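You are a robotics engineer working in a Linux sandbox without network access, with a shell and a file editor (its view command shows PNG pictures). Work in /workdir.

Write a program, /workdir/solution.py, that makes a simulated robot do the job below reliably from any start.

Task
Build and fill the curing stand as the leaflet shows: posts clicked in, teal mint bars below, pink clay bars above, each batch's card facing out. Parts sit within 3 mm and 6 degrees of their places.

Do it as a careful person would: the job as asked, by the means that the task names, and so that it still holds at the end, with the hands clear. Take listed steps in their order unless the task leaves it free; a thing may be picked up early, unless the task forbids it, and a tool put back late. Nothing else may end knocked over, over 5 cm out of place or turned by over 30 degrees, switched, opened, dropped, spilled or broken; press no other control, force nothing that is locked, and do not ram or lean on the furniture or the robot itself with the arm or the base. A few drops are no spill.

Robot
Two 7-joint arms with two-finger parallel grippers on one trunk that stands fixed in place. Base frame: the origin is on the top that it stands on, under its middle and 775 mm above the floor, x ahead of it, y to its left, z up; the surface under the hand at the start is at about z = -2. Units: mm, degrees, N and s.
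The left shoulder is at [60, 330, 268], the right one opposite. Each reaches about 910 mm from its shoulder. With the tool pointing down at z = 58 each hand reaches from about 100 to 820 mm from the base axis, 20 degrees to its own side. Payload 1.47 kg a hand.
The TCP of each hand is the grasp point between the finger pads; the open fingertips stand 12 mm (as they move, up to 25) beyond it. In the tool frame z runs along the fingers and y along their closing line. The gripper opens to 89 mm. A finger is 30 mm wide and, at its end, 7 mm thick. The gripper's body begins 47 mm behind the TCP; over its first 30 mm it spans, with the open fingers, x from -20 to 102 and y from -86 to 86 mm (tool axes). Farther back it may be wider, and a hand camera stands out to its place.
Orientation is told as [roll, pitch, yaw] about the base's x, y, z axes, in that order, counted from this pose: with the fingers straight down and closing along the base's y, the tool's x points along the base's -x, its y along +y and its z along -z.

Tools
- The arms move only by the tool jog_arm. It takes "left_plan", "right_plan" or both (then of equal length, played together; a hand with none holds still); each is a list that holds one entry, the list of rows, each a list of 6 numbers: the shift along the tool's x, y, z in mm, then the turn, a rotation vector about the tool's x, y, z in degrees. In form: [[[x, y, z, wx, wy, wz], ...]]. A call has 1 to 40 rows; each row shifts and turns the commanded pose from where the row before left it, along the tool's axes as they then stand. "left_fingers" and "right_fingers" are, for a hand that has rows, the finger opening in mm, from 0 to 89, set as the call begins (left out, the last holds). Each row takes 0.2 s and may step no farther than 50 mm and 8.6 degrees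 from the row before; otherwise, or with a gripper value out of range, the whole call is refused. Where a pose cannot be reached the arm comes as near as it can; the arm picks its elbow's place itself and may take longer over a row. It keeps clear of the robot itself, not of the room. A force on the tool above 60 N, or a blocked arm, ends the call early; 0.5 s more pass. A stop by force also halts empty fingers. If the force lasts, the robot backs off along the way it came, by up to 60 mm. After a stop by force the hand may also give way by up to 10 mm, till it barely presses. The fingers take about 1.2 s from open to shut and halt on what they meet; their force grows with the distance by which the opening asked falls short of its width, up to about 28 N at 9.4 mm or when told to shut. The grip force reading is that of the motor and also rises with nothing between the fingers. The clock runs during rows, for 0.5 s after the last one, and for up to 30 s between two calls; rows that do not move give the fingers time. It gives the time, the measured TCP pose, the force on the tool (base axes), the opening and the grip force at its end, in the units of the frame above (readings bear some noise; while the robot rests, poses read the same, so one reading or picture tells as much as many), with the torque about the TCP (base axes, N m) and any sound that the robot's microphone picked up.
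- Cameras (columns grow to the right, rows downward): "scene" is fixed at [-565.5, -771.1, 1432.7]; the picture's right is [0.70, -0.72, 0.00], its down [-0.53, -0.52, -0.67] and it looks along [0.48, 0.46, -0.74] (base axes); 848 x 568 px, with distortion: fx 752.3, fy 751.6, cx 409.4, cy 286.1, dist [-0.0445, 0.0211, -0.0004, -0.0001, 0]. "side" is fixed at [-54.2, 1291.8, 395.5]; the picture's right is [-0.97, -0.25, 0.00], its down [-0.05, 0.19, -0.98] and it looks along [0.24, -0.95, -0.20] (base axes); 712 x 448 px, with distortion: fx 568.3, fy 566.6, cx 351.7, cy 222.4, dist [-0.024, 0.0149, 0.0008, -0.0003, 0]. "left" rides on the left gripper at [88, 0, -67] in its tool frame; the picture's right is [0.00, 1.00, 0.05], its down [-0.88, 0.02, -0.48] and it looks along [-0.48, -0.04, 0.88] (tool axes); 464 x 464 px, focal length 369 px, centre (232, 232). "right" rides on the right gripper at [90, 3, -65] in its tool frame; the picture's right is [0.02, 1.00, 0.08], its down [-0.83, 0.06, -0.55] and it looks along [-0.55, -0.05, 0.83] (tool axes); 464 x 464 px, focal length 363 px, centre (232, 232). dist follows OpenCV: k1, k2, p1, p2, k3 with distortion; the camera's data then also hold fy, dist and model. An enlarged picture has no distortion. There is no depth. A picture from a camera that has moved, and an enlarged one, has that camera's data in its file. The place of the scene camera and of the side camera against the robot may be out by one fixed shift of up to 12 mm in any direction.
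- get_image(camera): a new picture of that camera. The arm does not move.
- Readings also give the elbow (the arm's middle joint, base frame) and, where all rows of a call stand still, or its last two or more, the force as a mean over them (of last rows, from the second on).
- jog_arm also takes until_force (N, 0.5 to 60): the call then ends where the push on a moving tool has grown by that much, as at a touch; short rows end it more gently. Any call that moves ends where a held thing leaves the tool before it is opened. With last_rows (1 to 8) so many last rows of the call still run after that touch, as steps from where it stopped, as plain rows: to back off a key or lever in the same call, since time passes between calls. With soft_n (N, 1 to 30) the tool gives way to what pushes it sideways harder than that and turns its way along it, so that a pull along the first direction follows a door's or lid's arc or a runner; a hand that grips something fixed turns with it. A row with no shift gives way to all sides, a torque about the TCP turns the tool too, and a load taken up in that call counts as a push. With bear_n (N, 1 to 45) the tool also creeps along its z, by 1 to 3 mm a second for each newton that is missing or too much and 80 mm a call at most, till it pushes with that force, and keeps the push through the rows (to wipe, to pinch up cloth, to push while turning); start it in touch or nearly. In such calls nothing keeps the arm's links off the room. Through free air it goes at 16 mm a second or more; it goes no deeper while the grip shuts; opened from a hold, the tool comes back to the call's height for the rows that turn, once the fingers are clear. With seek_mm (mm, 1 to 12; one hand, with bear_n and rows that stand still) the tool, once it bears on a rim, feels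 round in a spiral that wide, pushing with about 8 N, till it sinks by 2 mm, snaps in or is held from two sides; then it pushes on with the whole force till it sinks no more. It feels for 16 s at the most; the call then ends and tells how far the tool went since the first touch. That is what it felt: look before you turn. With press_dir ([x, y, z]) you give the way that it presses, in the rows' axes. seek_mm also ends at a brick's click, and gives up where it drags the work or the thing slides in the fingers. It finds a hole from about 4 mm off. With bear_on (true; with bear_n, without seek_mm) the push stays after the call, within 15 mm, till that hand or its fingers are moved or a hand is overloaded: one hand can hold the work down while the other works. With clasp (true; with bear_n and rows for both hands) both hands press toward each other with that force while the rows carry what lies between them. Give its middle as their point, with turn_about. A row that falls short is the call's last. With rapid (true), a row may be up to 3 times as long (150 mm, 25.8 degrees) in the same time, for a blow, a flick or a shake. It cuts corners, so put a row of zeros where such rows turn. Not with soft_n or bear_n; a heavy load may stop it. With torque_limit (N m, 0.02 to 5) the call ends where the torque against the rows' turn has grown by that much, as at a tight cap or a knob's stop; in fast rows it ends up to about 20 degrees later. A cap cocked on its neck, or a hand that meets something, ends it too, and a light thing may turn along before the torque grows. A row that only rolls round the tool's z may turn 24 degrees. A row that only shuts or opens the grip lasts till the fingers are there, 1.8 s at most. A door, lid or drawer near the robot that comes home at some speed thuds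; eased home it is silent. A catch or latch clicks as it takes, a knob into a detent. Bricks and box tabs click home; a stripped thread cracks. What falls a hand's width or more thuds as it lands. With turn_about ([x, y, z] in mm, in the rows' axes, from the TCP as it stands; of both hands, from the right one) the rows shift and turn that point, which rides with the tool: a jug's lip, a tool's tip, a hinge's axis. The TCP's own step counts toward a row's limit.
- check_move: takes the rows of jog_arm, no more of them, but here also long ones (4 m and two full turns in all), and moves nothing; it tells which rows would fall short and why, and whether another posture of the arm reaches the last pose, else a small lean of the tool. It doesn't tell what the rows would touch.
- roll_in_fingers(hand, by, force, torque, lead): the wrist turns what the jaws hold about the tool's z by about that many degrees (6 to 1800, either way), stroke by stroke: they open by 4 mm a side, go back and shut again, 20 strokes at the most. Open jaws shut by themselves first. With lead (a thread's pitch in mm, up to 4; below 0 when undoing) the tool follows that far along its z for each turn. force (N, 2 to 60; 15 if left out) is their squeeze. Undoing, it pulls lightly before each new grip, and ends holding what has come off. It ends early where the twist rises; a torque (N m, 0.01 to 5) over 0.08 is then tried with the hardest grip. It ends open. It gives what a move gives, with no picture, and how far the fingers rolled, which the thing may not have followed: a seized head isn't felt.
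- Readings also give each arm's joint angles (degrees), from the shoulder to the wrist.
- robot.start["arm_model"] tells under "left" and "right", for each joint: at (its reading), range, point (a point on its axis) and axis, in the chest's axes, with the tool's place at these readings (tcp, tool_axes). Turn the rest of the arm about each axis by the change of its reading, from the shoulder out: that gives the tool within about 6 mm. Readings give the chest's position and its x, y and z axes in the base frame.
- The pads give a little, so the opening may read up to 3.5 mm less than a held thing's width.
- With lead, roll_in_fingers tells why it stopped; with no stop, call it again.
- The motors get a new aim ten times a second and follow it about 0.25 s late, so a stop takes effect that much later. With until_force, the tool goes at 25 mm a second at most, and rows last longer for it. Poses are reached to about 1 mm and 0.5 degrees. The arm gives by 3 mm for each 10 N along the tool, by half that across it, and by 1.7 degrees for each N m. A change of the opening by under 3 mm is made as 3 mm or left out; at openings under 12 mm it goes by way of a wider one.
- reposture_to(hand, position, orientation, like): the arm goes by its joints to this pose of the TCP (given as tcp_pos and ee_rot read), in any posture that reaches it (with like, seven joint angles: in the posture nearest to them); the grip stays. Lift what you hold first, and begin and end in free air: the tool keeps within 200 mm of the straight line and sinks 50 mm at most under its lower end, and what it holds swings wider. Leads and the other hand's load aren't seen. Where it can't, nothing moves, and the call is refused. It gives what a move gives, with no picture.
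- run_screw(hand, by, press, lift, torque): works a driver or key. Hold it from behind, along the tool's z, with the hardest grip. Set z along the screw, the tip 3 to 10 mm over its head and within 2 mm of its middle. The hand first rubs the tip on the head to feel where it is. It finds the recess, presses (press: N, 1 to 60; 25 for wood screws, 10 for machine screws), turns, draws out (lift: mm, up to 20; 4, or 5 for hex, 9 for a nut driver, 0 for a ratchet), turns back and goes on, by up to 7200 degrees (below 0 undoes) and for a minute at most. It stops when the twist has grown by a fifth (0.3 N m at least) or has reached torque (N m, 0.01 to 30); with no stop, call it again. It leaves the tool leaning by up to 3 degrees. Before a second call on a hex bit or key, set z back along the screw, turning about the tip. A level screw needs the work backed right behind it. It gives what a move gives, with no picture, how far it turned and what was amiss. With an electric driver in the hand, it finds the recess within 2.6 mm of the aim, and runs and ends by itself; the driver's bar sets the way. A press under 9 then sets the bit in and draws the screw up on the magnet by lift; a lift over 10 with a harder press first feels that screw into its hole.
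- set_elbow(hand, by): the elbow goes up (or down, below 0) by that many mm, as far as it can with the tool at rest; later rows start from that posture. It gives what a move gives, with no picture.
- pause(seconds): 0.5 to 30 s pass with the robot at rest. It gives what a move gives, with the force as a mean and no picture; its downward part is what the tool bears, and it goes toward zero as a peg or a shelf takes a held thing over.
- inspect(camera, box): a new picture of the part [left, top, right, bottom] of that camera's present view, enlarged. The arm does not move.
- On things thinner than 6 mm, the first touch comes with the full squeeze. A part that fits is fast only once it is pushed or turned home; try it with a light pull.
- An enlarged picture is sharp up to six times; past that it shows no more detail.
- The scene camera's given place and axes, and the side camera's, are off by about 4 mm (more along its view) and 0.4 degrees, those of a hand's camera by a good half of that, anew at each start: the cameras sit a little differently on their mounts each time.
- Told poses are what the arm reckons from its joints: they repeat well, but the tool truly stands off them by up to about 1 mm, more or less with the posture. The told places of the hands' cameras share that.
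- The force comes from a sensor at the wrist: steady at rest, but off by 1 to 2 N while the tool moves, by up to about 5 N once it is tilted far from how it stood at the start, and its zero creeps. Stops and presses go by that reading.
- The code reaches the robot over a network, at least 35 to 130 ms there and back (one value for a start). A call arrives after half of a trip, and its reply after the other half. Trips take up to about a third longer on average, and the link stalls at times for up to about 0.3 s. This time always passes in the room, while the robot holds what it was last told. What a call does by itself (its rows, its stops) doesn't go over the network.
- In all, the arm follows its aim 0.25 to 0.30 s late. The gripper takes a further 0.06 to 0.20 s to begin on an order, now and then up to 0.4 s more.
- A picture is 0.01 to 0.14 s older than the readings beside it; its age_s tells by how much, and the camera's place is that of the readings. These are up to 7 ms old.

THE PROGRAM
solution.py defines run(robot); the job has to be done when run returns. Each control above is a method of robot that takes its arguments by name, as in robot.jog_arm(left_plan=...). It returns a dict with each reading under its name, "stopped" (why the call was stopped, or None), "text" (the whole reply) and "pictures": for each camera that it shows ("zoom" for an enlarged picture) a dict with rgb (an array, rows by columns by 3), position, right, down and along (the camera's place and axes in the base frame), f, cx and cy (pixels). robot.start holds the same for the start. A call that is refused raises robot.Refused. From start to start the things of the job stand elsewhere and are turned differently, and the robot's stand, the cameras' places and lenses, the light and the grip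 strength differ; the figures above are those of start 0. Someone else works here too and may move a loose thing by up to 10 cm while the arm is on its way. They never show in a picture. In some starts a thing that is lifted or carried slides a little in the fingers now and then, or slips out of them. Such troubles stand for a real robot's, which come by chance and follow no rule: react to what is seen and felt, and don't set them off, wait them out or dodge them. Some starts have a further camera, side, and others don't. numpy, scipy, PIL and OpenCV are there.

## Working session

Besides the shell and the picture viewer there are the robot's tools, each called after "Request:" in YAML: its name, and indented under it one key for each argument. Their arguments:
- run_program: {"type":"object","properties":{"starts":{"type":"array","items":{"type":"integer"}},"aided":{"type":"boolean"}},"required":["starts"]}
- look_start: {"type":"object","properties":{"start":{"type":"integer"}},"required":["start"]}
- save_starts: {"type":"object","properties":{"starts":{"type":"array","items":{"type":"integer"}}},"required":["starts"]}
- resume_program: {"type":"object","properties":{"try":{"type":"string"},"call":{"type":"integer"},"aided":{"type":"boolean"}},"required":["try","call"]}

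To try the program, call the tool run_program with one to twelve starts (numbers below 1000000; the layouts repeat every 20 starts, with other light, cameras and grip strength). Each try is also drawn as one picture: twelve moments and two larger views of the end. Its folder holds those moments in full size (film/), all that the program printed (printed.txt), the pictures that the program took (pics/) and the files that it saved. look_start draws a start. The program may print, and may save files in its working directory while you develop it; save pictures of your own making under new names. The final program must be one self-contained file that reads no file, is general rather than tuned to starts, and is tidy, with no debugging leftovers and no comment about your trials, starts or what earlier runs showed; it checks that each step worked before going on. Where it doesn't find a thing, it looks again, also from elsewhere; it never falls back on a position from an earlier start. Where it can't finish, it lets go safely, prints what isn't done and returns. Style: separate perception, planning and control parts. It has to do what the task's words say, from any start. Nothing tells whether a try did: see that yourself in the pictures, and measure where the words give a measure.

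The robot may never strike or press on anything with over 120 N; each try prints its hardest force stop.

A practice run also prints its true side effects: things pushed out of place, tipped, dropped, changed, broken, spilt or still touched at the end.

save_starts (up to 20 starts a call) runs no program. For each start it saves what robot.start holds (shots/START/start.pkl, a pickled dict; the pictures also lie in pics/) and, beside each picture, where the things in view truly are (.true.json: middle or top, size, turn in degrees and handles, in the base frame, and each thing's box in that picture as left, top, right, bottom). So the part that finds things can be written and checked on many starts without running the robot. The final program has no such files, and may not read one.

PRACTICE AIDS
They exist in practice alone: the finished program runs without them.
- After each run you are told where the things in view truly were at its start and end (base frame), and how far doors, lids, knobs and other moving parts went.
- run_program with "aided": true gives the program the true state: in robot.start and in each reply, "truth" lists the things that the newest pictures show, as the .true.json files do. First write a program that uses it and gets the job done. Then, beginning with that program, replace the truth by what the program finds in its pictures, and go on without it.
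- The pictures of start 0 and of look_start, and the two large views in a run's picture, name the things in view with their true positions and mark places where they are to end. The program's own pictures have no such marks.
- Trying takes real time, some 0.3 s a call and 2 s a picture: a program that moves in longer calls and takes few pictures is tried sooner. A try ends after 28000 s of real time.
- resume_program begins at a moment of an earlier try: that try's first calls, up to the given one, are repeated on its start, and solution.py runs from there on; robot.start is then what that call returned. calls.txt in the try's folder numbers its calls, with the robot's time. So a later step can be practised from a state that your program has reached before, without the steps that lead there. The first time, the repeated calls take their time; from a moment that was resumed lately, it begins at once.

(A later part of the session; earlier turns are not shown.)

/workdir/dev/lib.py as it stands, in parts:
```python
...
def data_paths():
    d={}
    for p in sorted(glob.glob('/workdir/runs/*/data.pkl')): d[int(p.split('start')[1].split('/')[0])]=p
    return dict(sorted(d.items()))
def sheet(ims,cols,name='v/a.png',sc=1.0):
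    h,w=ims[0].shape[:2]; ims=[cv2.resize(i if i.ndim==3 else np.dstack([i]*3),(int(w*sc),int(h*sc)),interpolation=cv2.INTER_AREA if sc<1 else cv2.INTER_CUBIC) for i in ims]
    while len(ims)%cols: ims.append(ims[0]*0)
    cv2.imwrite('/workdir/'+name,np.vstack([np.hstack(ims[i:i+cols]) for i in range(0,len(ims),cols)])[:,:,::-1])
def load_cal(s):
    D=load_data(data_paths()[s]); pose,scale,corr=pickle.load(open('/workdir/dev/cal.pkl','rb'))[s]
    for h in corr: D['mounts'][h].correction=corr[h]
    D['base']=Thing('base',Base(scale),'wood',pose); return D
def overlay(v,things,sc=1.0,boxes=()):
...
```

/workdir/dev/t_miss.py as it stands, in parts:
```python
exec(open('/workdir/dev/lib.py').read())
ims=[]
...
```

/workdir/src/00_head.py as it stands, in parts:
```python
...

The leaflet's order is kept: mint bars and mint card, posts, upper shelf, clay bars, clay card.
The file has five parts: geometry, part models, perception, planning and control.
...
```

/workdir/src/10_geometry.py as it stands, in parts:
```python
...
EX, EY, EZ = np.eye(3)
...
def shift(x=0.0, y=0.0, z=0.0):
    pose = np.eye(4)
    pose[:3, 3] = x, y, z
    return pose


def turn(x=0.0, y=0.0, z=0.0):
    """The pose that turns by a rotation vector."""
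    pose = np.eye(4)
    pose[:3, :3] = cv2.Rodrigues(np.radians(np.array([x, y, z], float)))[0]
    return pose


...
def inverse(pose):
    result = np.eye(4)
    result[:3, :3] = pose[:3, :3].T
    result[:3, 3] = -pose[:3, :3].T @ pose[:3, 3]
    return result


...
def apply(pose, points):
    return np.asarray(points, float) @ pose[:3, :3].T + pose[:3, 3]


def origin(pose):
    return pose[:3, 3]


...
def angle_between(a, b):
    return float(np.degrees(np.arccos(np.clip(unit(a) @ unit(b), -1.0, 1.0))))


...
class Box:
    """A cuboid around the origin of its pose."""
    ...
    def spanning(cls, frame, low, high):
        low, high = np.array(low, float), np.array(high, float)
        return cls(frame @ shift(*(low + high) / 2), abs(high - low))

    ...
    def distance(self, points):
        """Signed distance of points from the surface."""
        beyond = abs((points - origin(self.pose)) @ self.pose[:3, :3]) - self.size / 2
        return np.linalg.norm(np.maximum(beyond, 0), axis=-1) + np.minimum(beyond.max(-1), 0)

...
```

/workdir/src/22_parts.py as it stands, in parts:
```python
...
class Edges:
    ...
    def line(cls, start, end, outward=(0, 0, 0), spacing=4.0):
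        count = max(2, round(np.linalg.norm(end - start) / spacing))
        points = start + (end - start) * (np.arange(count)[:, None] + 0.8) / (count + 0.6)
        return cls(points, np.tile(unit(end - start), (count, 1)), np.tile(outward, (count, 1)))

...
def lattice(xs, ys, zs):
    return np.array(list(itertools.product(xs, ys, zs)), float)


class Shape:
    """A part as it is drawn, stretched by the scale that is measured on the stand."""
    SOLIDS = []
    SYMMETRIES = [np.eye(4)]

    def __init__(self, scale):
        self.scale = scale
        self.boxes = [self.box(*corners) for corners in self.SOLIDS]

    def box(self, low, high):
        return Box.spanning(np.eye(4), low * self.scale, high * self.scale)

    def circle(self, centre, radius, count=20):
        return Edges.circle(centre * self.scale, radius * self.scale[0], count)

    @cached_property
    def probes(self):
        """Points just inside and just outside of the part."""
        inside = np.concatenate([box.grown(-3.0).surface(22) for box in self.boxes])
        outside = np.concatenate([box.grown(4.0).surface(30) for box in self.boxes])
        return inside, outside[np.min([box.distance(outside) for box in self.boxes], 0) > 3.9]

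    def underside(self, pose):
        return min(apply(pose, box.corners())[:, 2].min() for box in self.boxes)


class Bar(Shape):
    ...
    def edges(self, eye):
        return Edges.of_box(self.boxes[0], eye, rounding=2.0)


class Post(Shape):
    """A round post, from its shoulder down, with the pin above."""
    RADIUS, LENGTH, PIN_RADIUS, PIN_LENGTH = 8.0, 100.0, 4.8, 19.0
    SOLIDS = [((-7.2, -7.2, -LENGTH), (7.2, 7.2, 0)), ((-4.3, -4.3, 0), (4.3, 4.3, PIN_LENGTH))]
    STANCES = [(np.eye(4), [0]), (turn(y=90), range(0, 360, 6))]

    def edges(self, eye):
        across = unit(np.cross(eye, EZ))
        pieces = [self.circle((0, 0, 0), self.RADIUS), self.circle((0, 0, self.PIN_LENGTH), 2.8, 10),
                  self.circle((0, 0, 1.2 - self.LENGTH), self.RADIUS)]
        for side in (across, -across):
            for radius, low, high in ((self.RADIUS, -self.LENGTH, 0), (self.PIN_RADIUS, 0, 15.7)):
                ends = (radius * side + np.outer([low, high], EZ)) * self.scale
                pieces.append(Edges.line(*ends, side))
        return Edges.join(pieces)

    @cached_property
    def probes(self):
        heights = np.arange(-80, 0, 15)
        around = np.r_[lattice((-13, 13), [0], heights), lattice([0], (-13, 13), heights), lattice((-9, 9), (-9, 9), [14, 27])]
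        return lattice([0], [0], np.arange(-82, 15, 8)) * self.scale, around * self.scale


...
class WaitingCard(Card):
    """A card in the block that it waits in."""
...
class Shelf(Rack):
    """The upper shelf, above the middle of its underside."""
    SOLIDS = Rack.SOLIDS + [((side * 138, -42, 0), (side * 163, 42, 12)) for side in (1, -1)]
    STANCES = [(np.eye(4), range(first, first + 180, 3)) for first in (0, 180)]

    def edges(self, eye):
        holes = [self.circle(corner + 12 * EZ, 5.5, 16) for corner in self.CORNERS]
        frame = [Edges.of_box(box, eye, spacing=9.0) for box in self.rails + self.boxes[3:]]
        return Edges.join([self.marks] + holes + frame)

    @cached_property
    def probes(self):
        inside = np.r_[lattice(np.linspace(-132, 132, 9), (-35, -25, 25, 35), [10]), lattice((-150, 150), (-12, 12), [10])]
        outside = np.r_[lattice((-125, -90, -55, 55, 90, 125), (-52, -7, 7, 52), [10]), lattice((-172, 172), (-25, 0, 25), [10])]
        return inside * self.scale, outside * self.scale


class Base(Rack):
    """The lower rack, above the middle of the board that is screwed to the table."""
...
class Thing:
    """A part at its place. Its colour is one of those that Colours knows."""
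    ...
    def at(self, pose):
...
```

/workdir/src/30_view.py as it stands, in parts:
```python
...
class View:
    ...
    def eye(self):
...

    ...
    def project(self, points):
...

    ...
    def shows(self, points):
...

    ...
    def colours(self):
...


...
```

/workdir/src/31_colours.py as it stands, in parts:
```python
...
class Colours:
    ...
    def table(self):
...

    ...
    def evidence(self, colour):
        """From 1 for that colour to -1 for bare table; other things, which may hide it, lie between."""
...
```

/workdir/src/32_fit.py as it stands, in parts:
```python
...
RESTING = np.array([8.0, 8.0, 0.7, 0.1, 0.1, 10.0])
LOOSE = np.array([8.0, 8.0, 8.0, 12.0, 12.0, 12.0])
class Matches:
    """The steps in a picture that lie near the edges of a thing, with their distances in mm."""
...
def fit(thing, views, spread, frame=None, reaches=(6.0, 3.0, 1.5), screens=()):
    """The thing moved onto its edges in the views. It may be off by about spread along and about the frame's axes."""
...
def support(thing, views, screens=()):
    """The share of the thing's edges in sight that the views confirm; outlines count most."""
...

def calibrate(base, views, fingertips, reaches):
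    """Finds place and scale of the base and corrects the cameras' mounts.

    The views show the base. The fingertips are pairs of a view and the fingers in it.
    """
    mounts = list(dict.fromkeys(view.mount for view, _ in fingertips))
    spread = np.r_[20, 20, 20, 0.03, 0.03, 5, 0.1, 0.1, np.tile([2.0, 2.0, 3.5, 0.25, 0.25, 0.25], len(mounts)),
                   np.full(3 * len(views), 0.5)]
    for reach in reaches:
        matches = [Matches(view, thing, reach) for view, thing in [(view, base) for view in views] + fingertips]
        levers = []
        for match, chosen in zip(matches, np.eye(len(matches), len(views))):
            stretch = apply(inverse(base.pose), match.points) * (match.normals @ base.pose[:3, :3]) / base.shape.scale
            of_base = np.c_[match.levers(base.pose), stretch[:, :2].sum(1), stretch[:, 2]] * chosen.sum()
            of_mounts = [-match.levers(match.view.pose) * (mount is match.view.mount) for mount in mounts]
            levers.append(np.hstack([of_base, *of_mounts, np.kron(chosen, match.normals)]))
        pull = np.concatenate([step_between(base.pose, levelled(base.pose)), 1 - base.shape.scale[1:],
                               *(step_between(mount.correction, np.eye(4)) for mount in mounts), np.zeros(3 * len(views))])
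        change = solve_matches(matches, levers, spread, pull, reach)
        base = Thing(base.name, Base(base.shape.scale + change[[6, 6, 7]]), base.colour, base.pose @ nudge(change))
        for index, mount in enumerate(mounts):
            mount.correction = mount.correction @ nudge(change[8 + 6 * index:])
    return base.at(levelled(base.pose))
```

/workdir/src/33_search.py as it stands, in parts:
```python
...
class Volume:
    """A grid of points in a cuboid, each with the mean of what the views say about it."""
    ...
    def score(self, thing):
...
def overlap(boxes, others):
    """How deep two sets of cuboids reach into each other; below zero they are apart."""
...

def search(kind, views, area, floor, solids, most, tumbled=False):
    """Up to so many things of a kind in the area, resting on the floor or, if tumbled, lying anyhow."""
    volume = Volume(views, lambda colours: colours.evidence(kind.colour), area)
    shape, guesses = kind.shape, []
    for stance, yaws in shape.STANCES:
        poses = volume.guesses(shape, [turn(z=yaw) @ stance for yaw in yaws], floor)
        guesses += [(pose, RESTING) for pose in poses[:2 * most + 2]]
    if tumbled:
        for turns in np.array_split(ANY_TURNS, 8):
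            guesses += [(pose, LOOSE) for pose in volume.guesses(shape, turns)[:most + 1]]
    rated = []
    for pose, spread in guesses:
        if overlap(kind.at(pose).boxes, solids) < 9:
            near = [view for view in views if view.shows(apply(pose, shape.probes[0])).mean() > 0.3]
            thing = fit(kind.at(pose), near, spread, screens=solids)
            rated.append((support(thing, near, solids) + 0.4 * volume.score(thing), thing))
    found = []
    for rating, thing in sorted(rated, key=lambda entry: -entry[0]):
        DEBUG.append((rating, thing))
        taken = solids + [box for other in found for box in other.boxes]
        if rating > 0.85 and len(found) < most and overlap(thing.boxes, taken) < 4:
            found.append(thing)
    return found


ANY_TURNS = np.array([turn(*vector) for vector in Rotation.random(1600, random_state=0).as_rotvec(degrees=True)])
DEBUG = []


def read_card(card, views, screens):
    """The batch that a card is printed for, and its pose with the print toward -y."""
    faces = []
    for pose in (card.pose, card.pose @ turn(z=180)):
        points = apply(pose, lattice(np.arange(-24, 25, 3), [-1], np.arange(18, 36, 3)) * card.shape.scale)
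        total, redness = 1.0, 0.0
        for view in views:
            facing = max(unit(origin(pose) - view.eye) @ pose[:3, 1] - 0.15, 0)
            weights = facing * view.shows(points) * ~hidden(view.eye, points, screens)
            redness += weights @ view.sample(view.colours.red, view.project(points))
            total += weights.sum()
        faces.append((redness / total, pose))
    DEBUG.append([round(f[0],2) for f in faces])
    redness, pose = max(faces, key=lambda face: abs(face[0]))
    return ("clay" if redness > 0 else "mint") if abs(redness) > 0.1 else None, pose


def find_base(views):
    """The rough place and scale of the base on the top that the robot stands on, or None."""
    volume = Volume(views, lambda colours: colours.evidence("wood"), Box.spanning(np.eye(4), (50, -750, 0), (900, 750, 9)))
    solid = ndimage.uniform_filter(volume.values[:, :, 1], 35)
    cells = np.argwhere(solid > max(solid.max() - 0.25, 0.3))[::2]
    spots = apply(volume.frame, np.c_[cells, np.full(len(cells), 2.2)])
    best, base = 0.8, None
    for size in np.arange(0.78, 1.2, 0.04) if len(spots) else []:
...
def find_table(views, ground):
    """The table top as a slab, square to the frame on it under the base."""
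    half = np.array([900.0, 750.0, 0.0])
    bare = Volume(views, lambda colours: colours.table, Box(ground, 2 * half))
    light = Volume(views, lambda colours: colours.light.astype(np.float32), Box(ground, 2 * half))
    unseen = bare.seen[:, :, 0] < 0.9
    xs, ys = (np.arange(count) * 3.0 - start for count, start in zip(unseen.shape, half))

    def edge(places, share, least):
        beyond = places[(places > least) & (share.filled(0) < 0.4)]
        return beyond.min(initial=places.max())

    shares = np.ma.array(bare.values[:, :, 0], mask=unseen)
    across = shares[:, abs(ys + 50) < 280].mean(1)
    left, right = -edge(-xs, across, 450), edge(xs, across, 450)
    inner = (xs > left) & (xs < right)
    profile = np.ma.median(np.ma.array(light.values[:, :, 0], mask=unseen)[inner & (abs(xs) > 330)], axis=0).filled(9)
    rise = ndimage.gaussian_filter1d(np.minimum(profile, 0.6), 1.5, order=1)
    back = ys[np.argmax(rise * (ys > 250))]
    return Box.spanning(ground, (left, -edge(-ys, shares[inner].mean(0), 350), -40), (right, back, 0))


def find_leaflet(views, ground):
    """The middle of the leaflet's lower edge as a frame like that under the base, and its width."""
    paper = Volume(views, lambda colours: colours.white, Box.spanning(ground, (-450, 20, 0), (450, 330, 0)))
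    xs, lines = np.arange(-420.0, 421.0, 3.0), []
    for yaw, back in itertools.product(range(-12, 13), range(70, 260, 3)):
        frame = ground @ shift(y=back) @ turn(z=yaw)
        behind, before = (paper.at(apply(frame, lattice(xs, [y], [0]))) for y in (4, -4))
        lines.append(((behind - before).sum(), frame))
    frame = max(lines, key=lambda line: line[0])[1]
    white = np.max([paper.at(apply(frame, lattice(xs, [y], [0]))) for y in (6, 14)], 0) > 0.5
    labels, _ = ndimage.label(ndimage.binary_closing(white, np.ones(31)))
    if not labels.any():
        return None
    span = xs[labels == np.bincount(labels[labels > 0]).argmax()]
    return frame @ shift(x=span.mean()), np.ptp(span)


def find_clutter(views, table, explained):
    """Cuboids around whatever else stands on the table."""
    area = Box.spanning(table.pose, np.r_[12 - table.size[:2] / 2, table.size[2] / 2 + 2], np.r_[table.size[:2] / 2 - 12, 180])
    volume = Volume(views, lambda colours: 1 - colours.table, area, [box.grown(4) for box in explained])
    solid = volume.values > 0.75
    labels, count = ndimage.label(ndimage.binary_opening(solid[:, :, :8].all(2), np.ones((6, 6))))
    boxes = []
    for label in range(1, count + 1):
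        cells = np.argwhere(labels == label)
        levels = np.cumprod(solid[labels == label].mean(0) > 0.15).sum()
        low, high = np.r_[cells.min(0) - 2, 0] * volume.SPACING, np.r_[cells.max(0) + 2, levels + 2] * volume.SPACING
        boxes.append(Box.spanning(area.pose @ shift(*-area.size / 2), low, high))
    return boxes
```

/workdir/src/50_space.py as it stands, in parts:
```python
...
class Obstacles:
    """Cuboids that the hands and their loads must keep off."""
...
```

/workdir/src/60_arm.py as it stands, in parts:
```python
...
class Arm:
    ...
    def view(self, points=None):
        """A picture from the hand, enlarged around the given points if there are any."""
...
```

View /workdir/v/a.png

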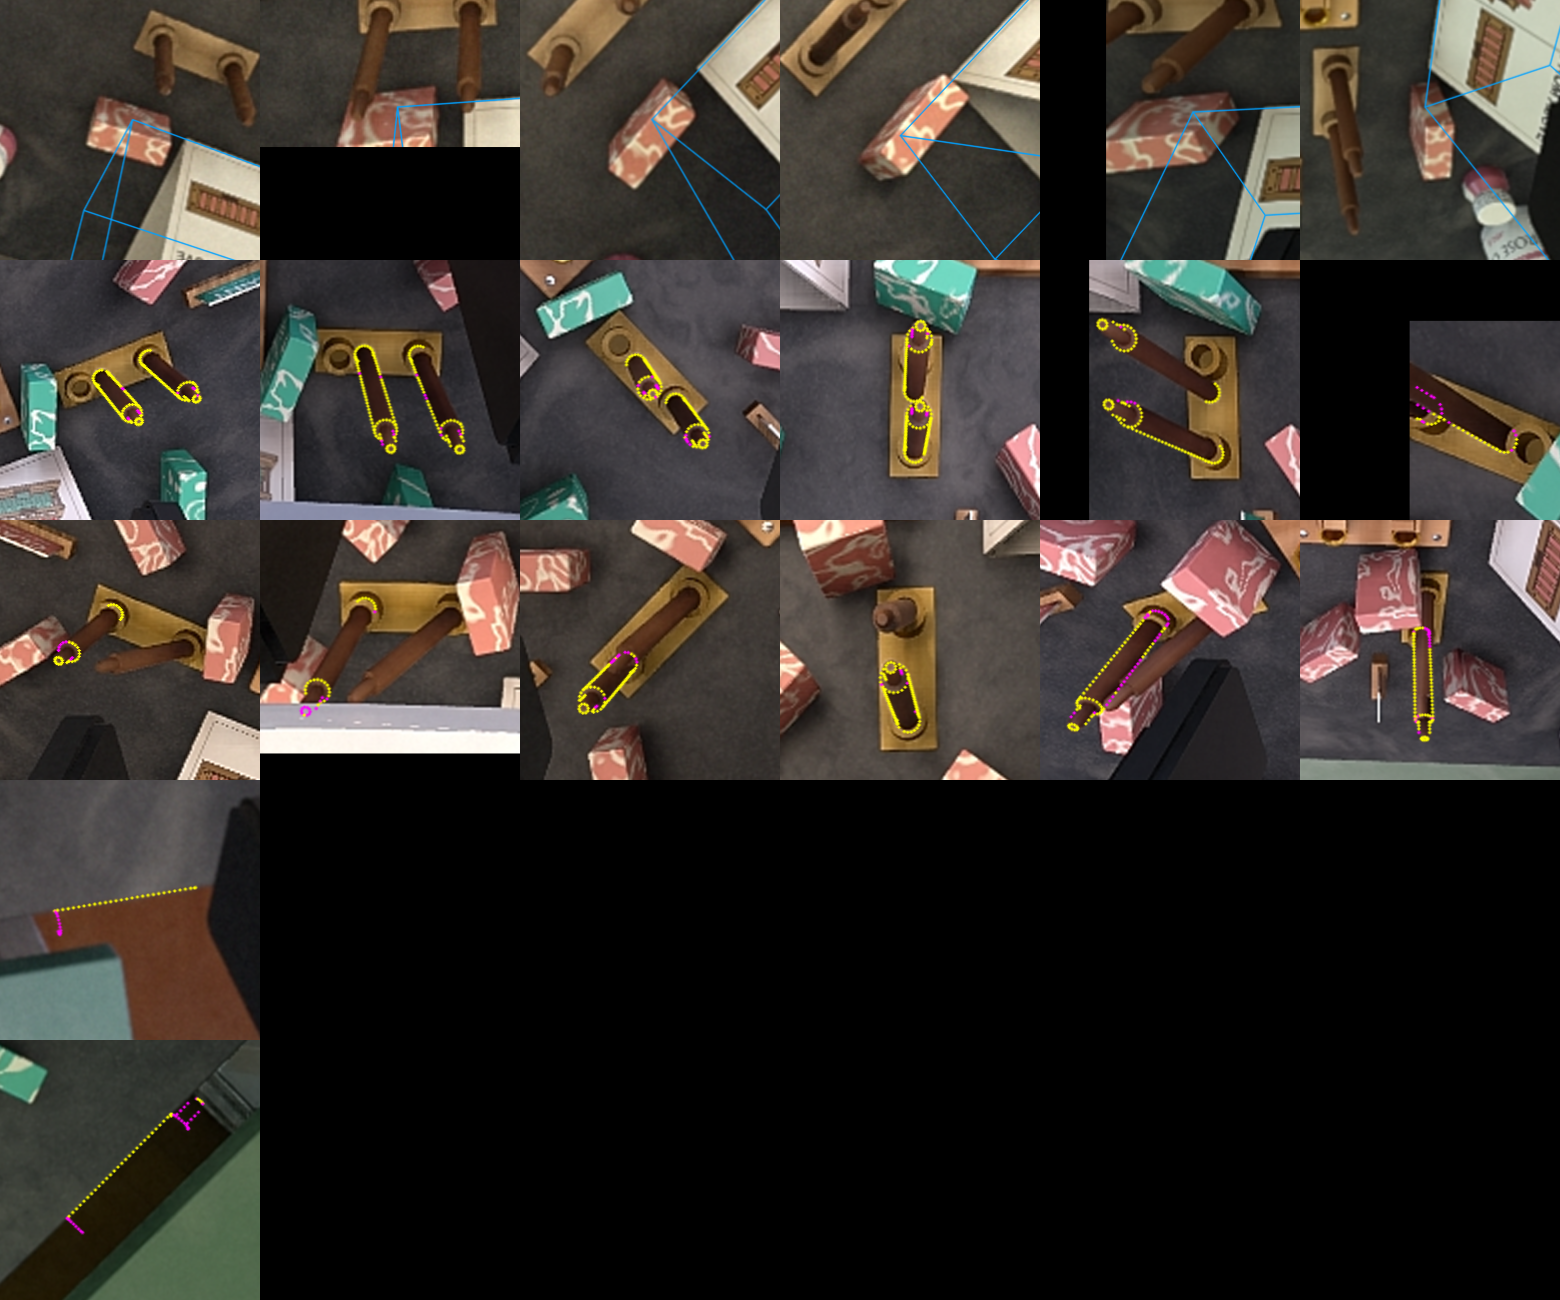

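```bash
cd /workdir && python3 - <<'EOF'
p='src/22_parts.py'; s=open(p).read()
s=s.replace('''    @cached_property
    def probes(self):
        heights = np.arange(-80, 0, 15)''','''    @cached_property
    def screens(self):
        return [Box(box.pose, box.size * [0.85, 0.85, 1]) for box in self.boxes]

    @cached_property
    def probes(self):
        heights = np.arange(-80, 0, 15)''')
open(p,'w').write(s)

p='src/32_fit.py'; s=open(p).read()
s=s.replace('''def calibrate(base''','''def best_fit(thing, views, screens, spreads=(RESTING, LOOSE), frame=None):
    """The support and the fit for the first spread, unless a later, wider one does clearly better."""
    best = fit(thing, views, spreads[0], frame, screens=screens)
    rating = support(best, views, screens)
    for spread, reach in itertools.product(spreads[1:], (7.0, 14.0)):
        if rating < 0.85:
            other = fit(thing, views, spread, frame, (reach, reach / 2, 3.0, 1.5), screens)
            other_rating = support(other, views, screens)
            if other_rating > rating + 0.1:
                rating, best = other_rating, other
    return rating, best


def in_sight(thing, views, screens):
    """The share of the thing's edges that the best of the views would show."""
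    return max(len(Matches(view, thing, 1.5, screens).points)
               / len(thing.shape.edges(apply(inverse(thing.pose), view.eye)).points) for view in views)


def calibrate(base''')
open(p,'w').write(s)

p='src/33_search.py'; s=open(p).read()
a=s.index('def search('); b=s.index('def read_card')
s=s[:a]+'''ANY_TURNS = np.array([turn(*vector) for vector in Rotation.random(1600, random_state=0).as_rotvec(degrees=True)])


def search(kind, views, area, floor, solids, most):
    """Up to so many things of a kind in the area, resting on the floor or, with no floor, lying anyhow."""
    volume = Volume(views, lambda colours: colours.evidence(kind.colour), area)
    volume.empty(solids)
    if floor is None:
        spreads, groups = (LOOSE, LOOSE), np.array_split(ANY_TURNS, 8)
    else:
        spreads, groups = (RESTING, LOOSE), [[turn(z=yaw) @ stance for yaw in yaws] for stance, yaws in kind.shape.STANCES]
    rated = []
    for turns in groups:
        guesses = [kind.at(pose) for pose in volume.guesses(kind.shape, turns, floor)]
        for guess in [guess for guess in guesses if overlap(guess.boxes, solids) < 9][:2 * most + 1]:
            if overlap(guess.boxes, [box for rating, thing in rated if rating > 1.1 for box in thing.boxes]) < 9:
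                near = [view for view in views if view.shows(apply(guess.pose, kind.shape.probes[0])).mean() > 0.3]
                rating, thing = best_fit(guess, near, solids, spreads)
                rated.append((rating + 0.4 * volume.score(thing), thing))
    found = []
    for rating, thing in sorted(rated, key=lambda entry: -entry[0]):
        taken = solids + [box for other in found for box in other.boxes]
        if rating > 0.85 and len(found) < most and overlap(thing.boxes, taken) < 4:
            found.append(thing)
    return found


'''+s[b:]
s=s.replace("    DEBUG.append([round(f[0],2) for f in faces])\n","")
s=s.replace('''    @cached_property
    def filled(self):
        return apply(self.frame, np.argwhere(self.values > 0.3))
''','''    @cached_property
    def filled(self):
        return apply(self.frame, np.argwhere(self.values > 0.3))

    def empty(self, boxes):
        """No guess will start from inside these cuboids."""
        for box in boxes:
            self.filled = self.filled[box.distance(self.filled) > 0]
''')
a=s.index('def find_leaflet('); b=s.index('def find_clutter')
s=s[:a]+'''def find_leaflet(views, ground):
    """Cuboids around the leaflet, which leans back behind the base."""
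    paper = Volume(views, lambda colours: colours.white, Box.spanning(ground, (-450, 20, 0), (450, 330, 240)))
    xs, lines = np.arange(-420.0, 421.0, 3.0), []
    for yaw, back in itertools.product(range(-12, 13), range(70, 260, 3)):
        frame = ground @ shift(y=back) @ turn(z=yaw)
        behind, before = (paper.at(apply(frame, lattice(xs, [y], [0]))) for y in (4, -4))
        lines.append(((behind - before).sum(), frame))
    foot = max(lines, key=lambda line: line[0])[1]
    sheets = []
    for lean in range(8, 31):
        white = paper.at(apply(foot @ turn(x=-lean), lattice(xs, [0], range(20, 220, 8)))).reshape(len(xs), -1).mean(1)
        sheets.append(((np.diff(white) ** 2).sum(), lean, white))
    _, lean, white = max(sheets, key=lambda sheet: sheet[0])
    labels, _ = ndimage.label(ndimage.binary_closing(white > 0.55, np.ones(31)))
    if not labels.any():
        return []
    left, right = xs[labels == np.bincount(labels[labels > 0]).argmax()][[0, -1]]
    return [Box.spanning(foot @ turn(x=-lean), (left - 5, -2, 0), (right + 5, 110, 0.78 * (right - left)))]


'''+s[b:]
s=s.replace("back = ys[np.argmax(rise * (ys > 250))]","rise = rise * (ys > 250)\n    back = ys[np.argmax(rise > 0.4 * rise.max())]")
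open(p,'w').write(s)
EOF
cat > src/34_scene.py <<'EOF'
# ======================================================================================
# Perception: the scene
# ======================================================================================

PARTS = {"upper shelf": (Shelf, "wood", 1), "mint bar": (Bar, "mint", 6), "clay bar": (Bar, "clay", 6),
         "post": (Post, "brown", 4), "mint card": (Card, "streak", 1), "clay card": (Card, "streak", 1)}


class Scene:
    """What is known about the table and the things on it."""

    def __init__(self, base):
        self.base, self.scale = base, base.shape.scale
        self.ground = base.pose @ shift(z=-Base.THICKNESS * self.scale[2])
        self.floor = origin(self.ground)[2]
        self.things = []
        # Until the table has been surveyed, the arms keep out of all space in which something may stand.
        self.table = Box.spanning(self.ground, (-900, -700, -40), (900, 400, 135))
        self.fixtures = [Box.spanning(self.ground, (-270, front, 0), (270, 400, top)) for front, top in ((130, 230), (190, 320))]
        self.wall = Box.spanning(self.ground, (-1500, 330, 0), (1500, 600, 1500))

    def map_room(self, views):
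        self.table = find_table(views, self.ground)
        back = apply(inverse(self.ground), self.table.corners())[:, 1].max()
        self.wall = Box.spanning(self.ground, (-1500, back, 0), (1500, back + 200, 1500))
        self.fixtures = find_leaflet(views, self.ground)

    def named(self, name):
        return [thing for thing in self.things if thing.name == name]

    def missing(self):
        """How many things of each name have no known place."""
        counts = {name: count - len(self.named(name)) for name, (_, _, count) in PARTS.items()}
        return {name: count for name, count in counts.items() if count > 0}

    def obstacles(self, without=None):
        things = [self.base] + [thing for thing in self.things if thing is not without]
        return Obstacles([self.table, self.wall] + self.fixtures + self.clutter + [box for thing in things for box in thing.boxes])

    def screens(self, without=None):
        things = [thing for thing in [self.base] + self.things if thing is not without]
        return self.fixtures + [box for thing in things for box in thing.screens]

    def area(self, height, around=None):
        """The space over the table, or over its part around a point."""
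        corners = apply(inverse(self.ground), self.table.corners())[:, :2]
        low, high = corners.min(0) + 12, corners.max(0) - 12
        if around is not None:
            middle = np.clip(apply(inverse(self.ground), around)[:2], low, high)
            low, high = np.maximum(low, middle - 230), np.minimum(high, middle + 230)
        return Box.spanning(self.ground, (*low, -4), (*high, height))

    def find_missing(self, views, around=None, tumbled=False):
        for name, count in self.missing().items():
            shape, colour, _ = PARTS[name]
            kind = Thing(name, shape(self.scale), colour)
            if shape is Card:
                self.find_cards(views, around)
            elif tumbled:
                self.things += search(kind, views, self.area(260, around), None, self.screens(), count)
            else:
                self.things += search(kind, views, self.area(shape.HEADROOM, around), self.floor, self.screens(), count)

    def find_cards(self, views, around):
        kind, blocks = Thing("card", WaitingCard(self.scale), "streak"), []
        count = sum(PARTS[name][0] is Card for name in self.missing())
        for found in search(kind, views, self.area(70, around), self.floor, self.screens(), count) if count else []:
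            batch, pose = read_card(found, views, self.screens())
            if f"{batch} card" in self.missing():
                self.things.append(Thing(f"{batch} card", found.shape, found.colour, pose))


EOF
python3 - <<'EOF'
p='/workdir/src/22_parts.py'; s=open(p).read()
s=s.replace("    SOLIDS = []\n","    SOLIDS = []\n    HEADROOM = 90.0\n")
s=s.replace("    STANCES = [(np.eye(4), [0]), (turn","    HEADROOM = 160.0\n    STANCES = [(np.eye(4), [0]), (turn")
s=s.replace("    STANCES = [(np.eye(4), range(first","    HEADROOM = 30.0\n    STANCES = [(np.eye(4), range(first")
open(p,'w').write(s)
p='/workdir/src/34_scene.py'; s=open(p).read()
s=s.replace("        self.things = []\n","        self.things, self.clutter = [], []\n").replace('kind, blocks = Thing("card", WaitingCard(self.scale), "streak"), []','kind = Thing("card", WaitingCard(self.scale), "streak")')
open(p,'w').write(s)
EOF
cat > dev/t_scene.py <<'EOF'
exec(open('/workdir/dev/lib.py').read())
ims=[]
for s in (map(int,sys.argv[2:]) if sys.argv[2:] else data_paths()):
    D=load_cal(s); b=D['base']; sc=b.shape.scale; V=[v for v in D['views'] if v.tag in('first','survey','cal')]; T=D['truth']
    t=time.time(); S=Scene(b); S.map_room(V); S.find_missing(V); m1=S.missing()
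    if m1: S.find_missing(V,tumbled=True)
    S.clutter=find_clutter(V,S.table,S.screens()); msg=''
    for n in PARTS:
        F=S.named(n); tt=[x for x in T if n.replace(' bar',' soap') in x['name']]
        off=np.array({'upper shelf':[0,-8,0],'post':[0,0,-40.5]}.get(n,[0,0,21*('card' in n)]))*sc
        msg+=' %.1f'%max([min([np.linalg.norm(apply(f.pose,off)-x['centre']) for f in F]+[99]) for x in tt])
    tl=[(f.name,round(min(angle_between(EZ,e*f.pose[:3,i]) for i in range(3) for e in(1,-1)),1)) for f in S.things]
    c=apply(inverse(S.ground),S.table.corners())/sc; L=S.fixtures[0]
    print(s,m1,S.missing(),msg,[x for x in tl if x[1]>1],'postz',np.array([p.shape.underside(p.pose)-S.floor for p in S.named('post')]).round(1),'back',c.max(0)[1].round(),'lf',round(angle_between(EZ,L.pose[:3,2])),L.size[0].round(),len(S.clutter),'%.0fs'%(time.time()-t))
    pickle.dump((S.table,S.wall,S.fixtures,S.clutter,S.things),open('/workdir/dev/scene%d.pkl'%s,'wb'))
    v=[v for v in D['views'] if v.tag=='fixed'][0]; p=v.project(apply(S.ground,[0,100,100])); ims.append(cv2.warpAffine(overlay(v,[],1,S.fixtures+S.clutter+[S.table]),np.array([[1,0,200-p[0]],[0,1,150-p[1]]]),(440,330)))
sheet(ims,4,sys.argv[1])
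EOF
(python3 dev/t_scene.py v/a.png 0 1 2 3 4 5 6 7 8 9 > /tmp/a.txt 2>&1 &) ; python3 dev/t_scene.py v/b.png 10 11 12 13 14 15 16 17 18 19 34 > /tmp/b.txt 2>&1; cat /tmp/a.txt /tmp/b.txt
```

```text
0 {} {}  17.4 1.6 1.6 1.2 1.8 0.8 [] postz [3.5 3.5 4.5 4.3] back 394.0 lf 30 427.0 1 17s
1 {} {}  19.6 1.2 1.2 0.2 0.9 0.6 [] postz [4.2 3.3 4.1 5.4] back 330.0 lf 30 424.0 4 14s
2 {} {}  19.5 1.4 1.4 1.0 1.0 1.4 [] postz [3.3 4.4 3.9 3.9] back 374.0 lf 30 463.0 8 16s
3 {} {}  18.3 0.9 1.3 0.9 0.3 0.5 [] postz [3.9 4.3 4.1 3.7] back 368.0 lf 28 436.0 4 17s
4 {} {}  16.4 3.3 2.5 0.6 1.3 1.2 [] postz [2.4 2.8 2.5 2.8] back 376.0 lf 30 382.0 4 16s
5 {} {}  17.6 1.2 1.1 0.9 1.4 2.1 [] postz [3.1 3.5 3.7 3.6] back 365.0 lf 28 436.0 4 17s
6 {} {}  11.9 1.1 2.0 7.2 1.7 1.8 [] postz [ 5.1 -2.1  4.9  4.4] back 390.0 lf 30 439.0 5 16s
7 {} {}  9.1 1.8 2.1 1.1 1.9 0.7 [] postz [3.1 3.7 3.  3.3] back 383.0 lf 29 499.0 4 19s
8 {} {}  10.9 1.6 1.3 0.9 0.8 0.8 [('post', 19.1)] postz [3.8 3.1 3.5 2.7] back 336.0 lf 28 430.0 5 17s
9 {} {}  11.2 1.3 1.4 0.8 0.6 1.0 [] postz [3.5 3.7 3.4 3.3] back 360.0 lf 27 484.0 7 20s
10 {} {}  19.4 1.4 1.2 0.8 0.6 1.0 [] postz [3.8 4.3 4.3 3.5] back 388.0 lf 27 466.0 4 21s
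11 {} {}  13.0 2.2 2.9 2.1 1.9 2.1 [] postz [3.1 3.9 4.3 4.4] back 347.0 lf 25 427.0 3 18s
12 {} {}  19.1 1.3 1.0 1.1 0.8 1.3 [] postz [2.7 3.4 4.  3.8] back 356.0 lf 27 433.0 5 15s
13 {} {}  20.2 1.9 1.6 0.6 0.7 1.3 [] postz [4.6 4.7 3.2 7.8] back 402.0 lf 24 427.0 8 14s
14 {} {}  19.1 1.1 0.8 0.8 1.0 0.4 [] postz [4.  3.9 4.8 3.9] back 331.0 lf 28 388.0 4 14s
15 {} {}  11.9 2.2 2.0 2.6 1.6 2.4 [] postz [4.7 3.1 3.7 3.7] back 398.0 lf 30 427.0 3 17s
16 {} {}  10.5 2.3 1.7 0.1 1.3 0.9 [('mint bar', 2.1)] postz [3.7 3.4 5.9 3.7] back 360.0 lf 29 424.0 3 16s
17 {} {}  11.7 1.4 1.5 1.5 1.6 1.4 [] postz [ 4.4  4.6  4.9 -2.4] back 377.0 lf 30 475.0 4 21s
18 {} {}  19.5 1.3 1.1 1.0 1.8 1.1 [] postz [3.2 3.5 3.8 3.1] back 411.0 lf 27 475.0 5 25s
19 {} {}  19.1 1.5 1.4 1.3 0.8 1.4 [] postz [3.2 2.9 3.4 3.7] back 341.0 lf 27 487.0 3 15s
34 {} {}  18.7 0.9 1.1 0.8 0.4 1.0 [] postz [3.9 4.4 3.7 3.7] back 330.0 lf 28 388.0 3 12s
```

View /workdir/v/b.png

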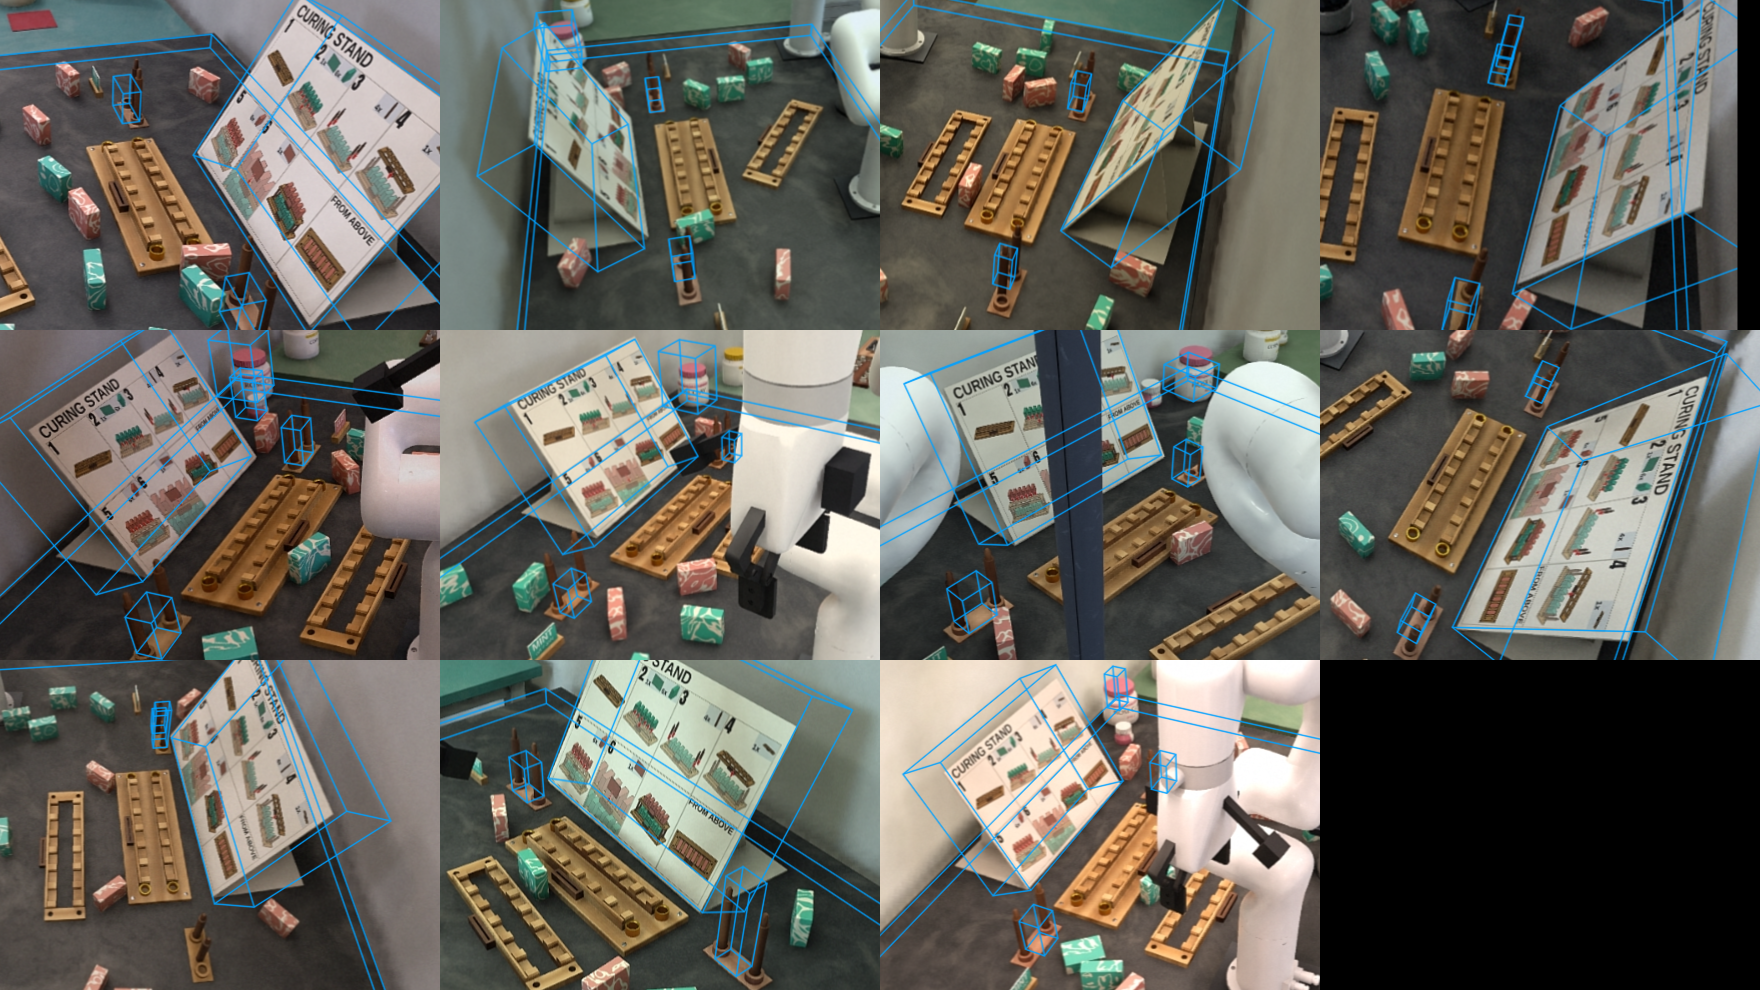

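```bash
cd /workdir && python3 - <<'EOF'
p='src/33_search.py'; s=open(p).read()
s=s.replace('''            if overlap(guess.boxes, [box for rating, thing in rated if rating > 1.1 for box in thing.boxes]) < 9:
                near = [view for view in views if view.shows(apply(guess.pose, kind.shape.probes[0])).mean() > 0.3]
                rating, thing = best_fit(guess, near, solids, spreads)
                rated.append((rating + 0.4 * volume.score(thing), thing))
''','''            near = [view for view in views if view.shows(apply(guess.pose, kind.shape.probes[0])).mean() > 0.3]
            rating, thing = best_fit(guess, near, solids, spreads)
            rated.append((rating + 0.4 * volume.score(thing), thing))
''').replace("range(8, 31)","range(8, 39)")
open(p,'w').write(s)
p='src/22_parts.py'; s=open(p).read()
s=s.replace("    HEADROOM = 90.0\n","    PERCH, HEADROOM = 0.0, 90.0\n").replace("    HEADROOM = 160.0\n","    PERCH, HEADROOM = 4.0, 160.0\n")
open(p,'w').write(s)
p='src/34_scene.py'; s=open(p).read()
s=s.replace("self.area(shape.HEADROOM, around), self.floor, self.screens(), count)","self.area(shape.HEADROOM, around),\n                                      self.floor + shape.PERCH * self.scale[2], self.screens(), count)")
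open(p,'w').write(s)
EOF
cat > dev/v_jars.py <<'EOF'
exec(open('/workdir/dev/lib.py').read())
ims=[]
for s in map(int,sys.argv[1:]):
    D=load_cal(s); V=[v for v in D['views'] if v.tag in('first','survey','cal')]; c=apply(D['base'].pose,np.array([440,280,40])*D['base'].shape.scale); k=0
    for v in V:
        if v.shows(c[None])[0] and k<3:
            p=v.project(c); M=np.array([[.8,0,100-.8*p[0]],[0,.8,100-.8*p[1]]]); ims+=[cv2.warpAffine(x,M,(200,200)) for x in (v.rgb,(v.colours.table*255).astype(np.uint8))]; k+=1
    while k<3: ims+=[np.zeros((200,200,3),np.uint8)]*2; k+=1
sheet(ims,12,sc=.7)
EOF
python3 dev/v_jars.py 0 34 14 15 3 4 9 13 11 19
```

```text
(no output)
```

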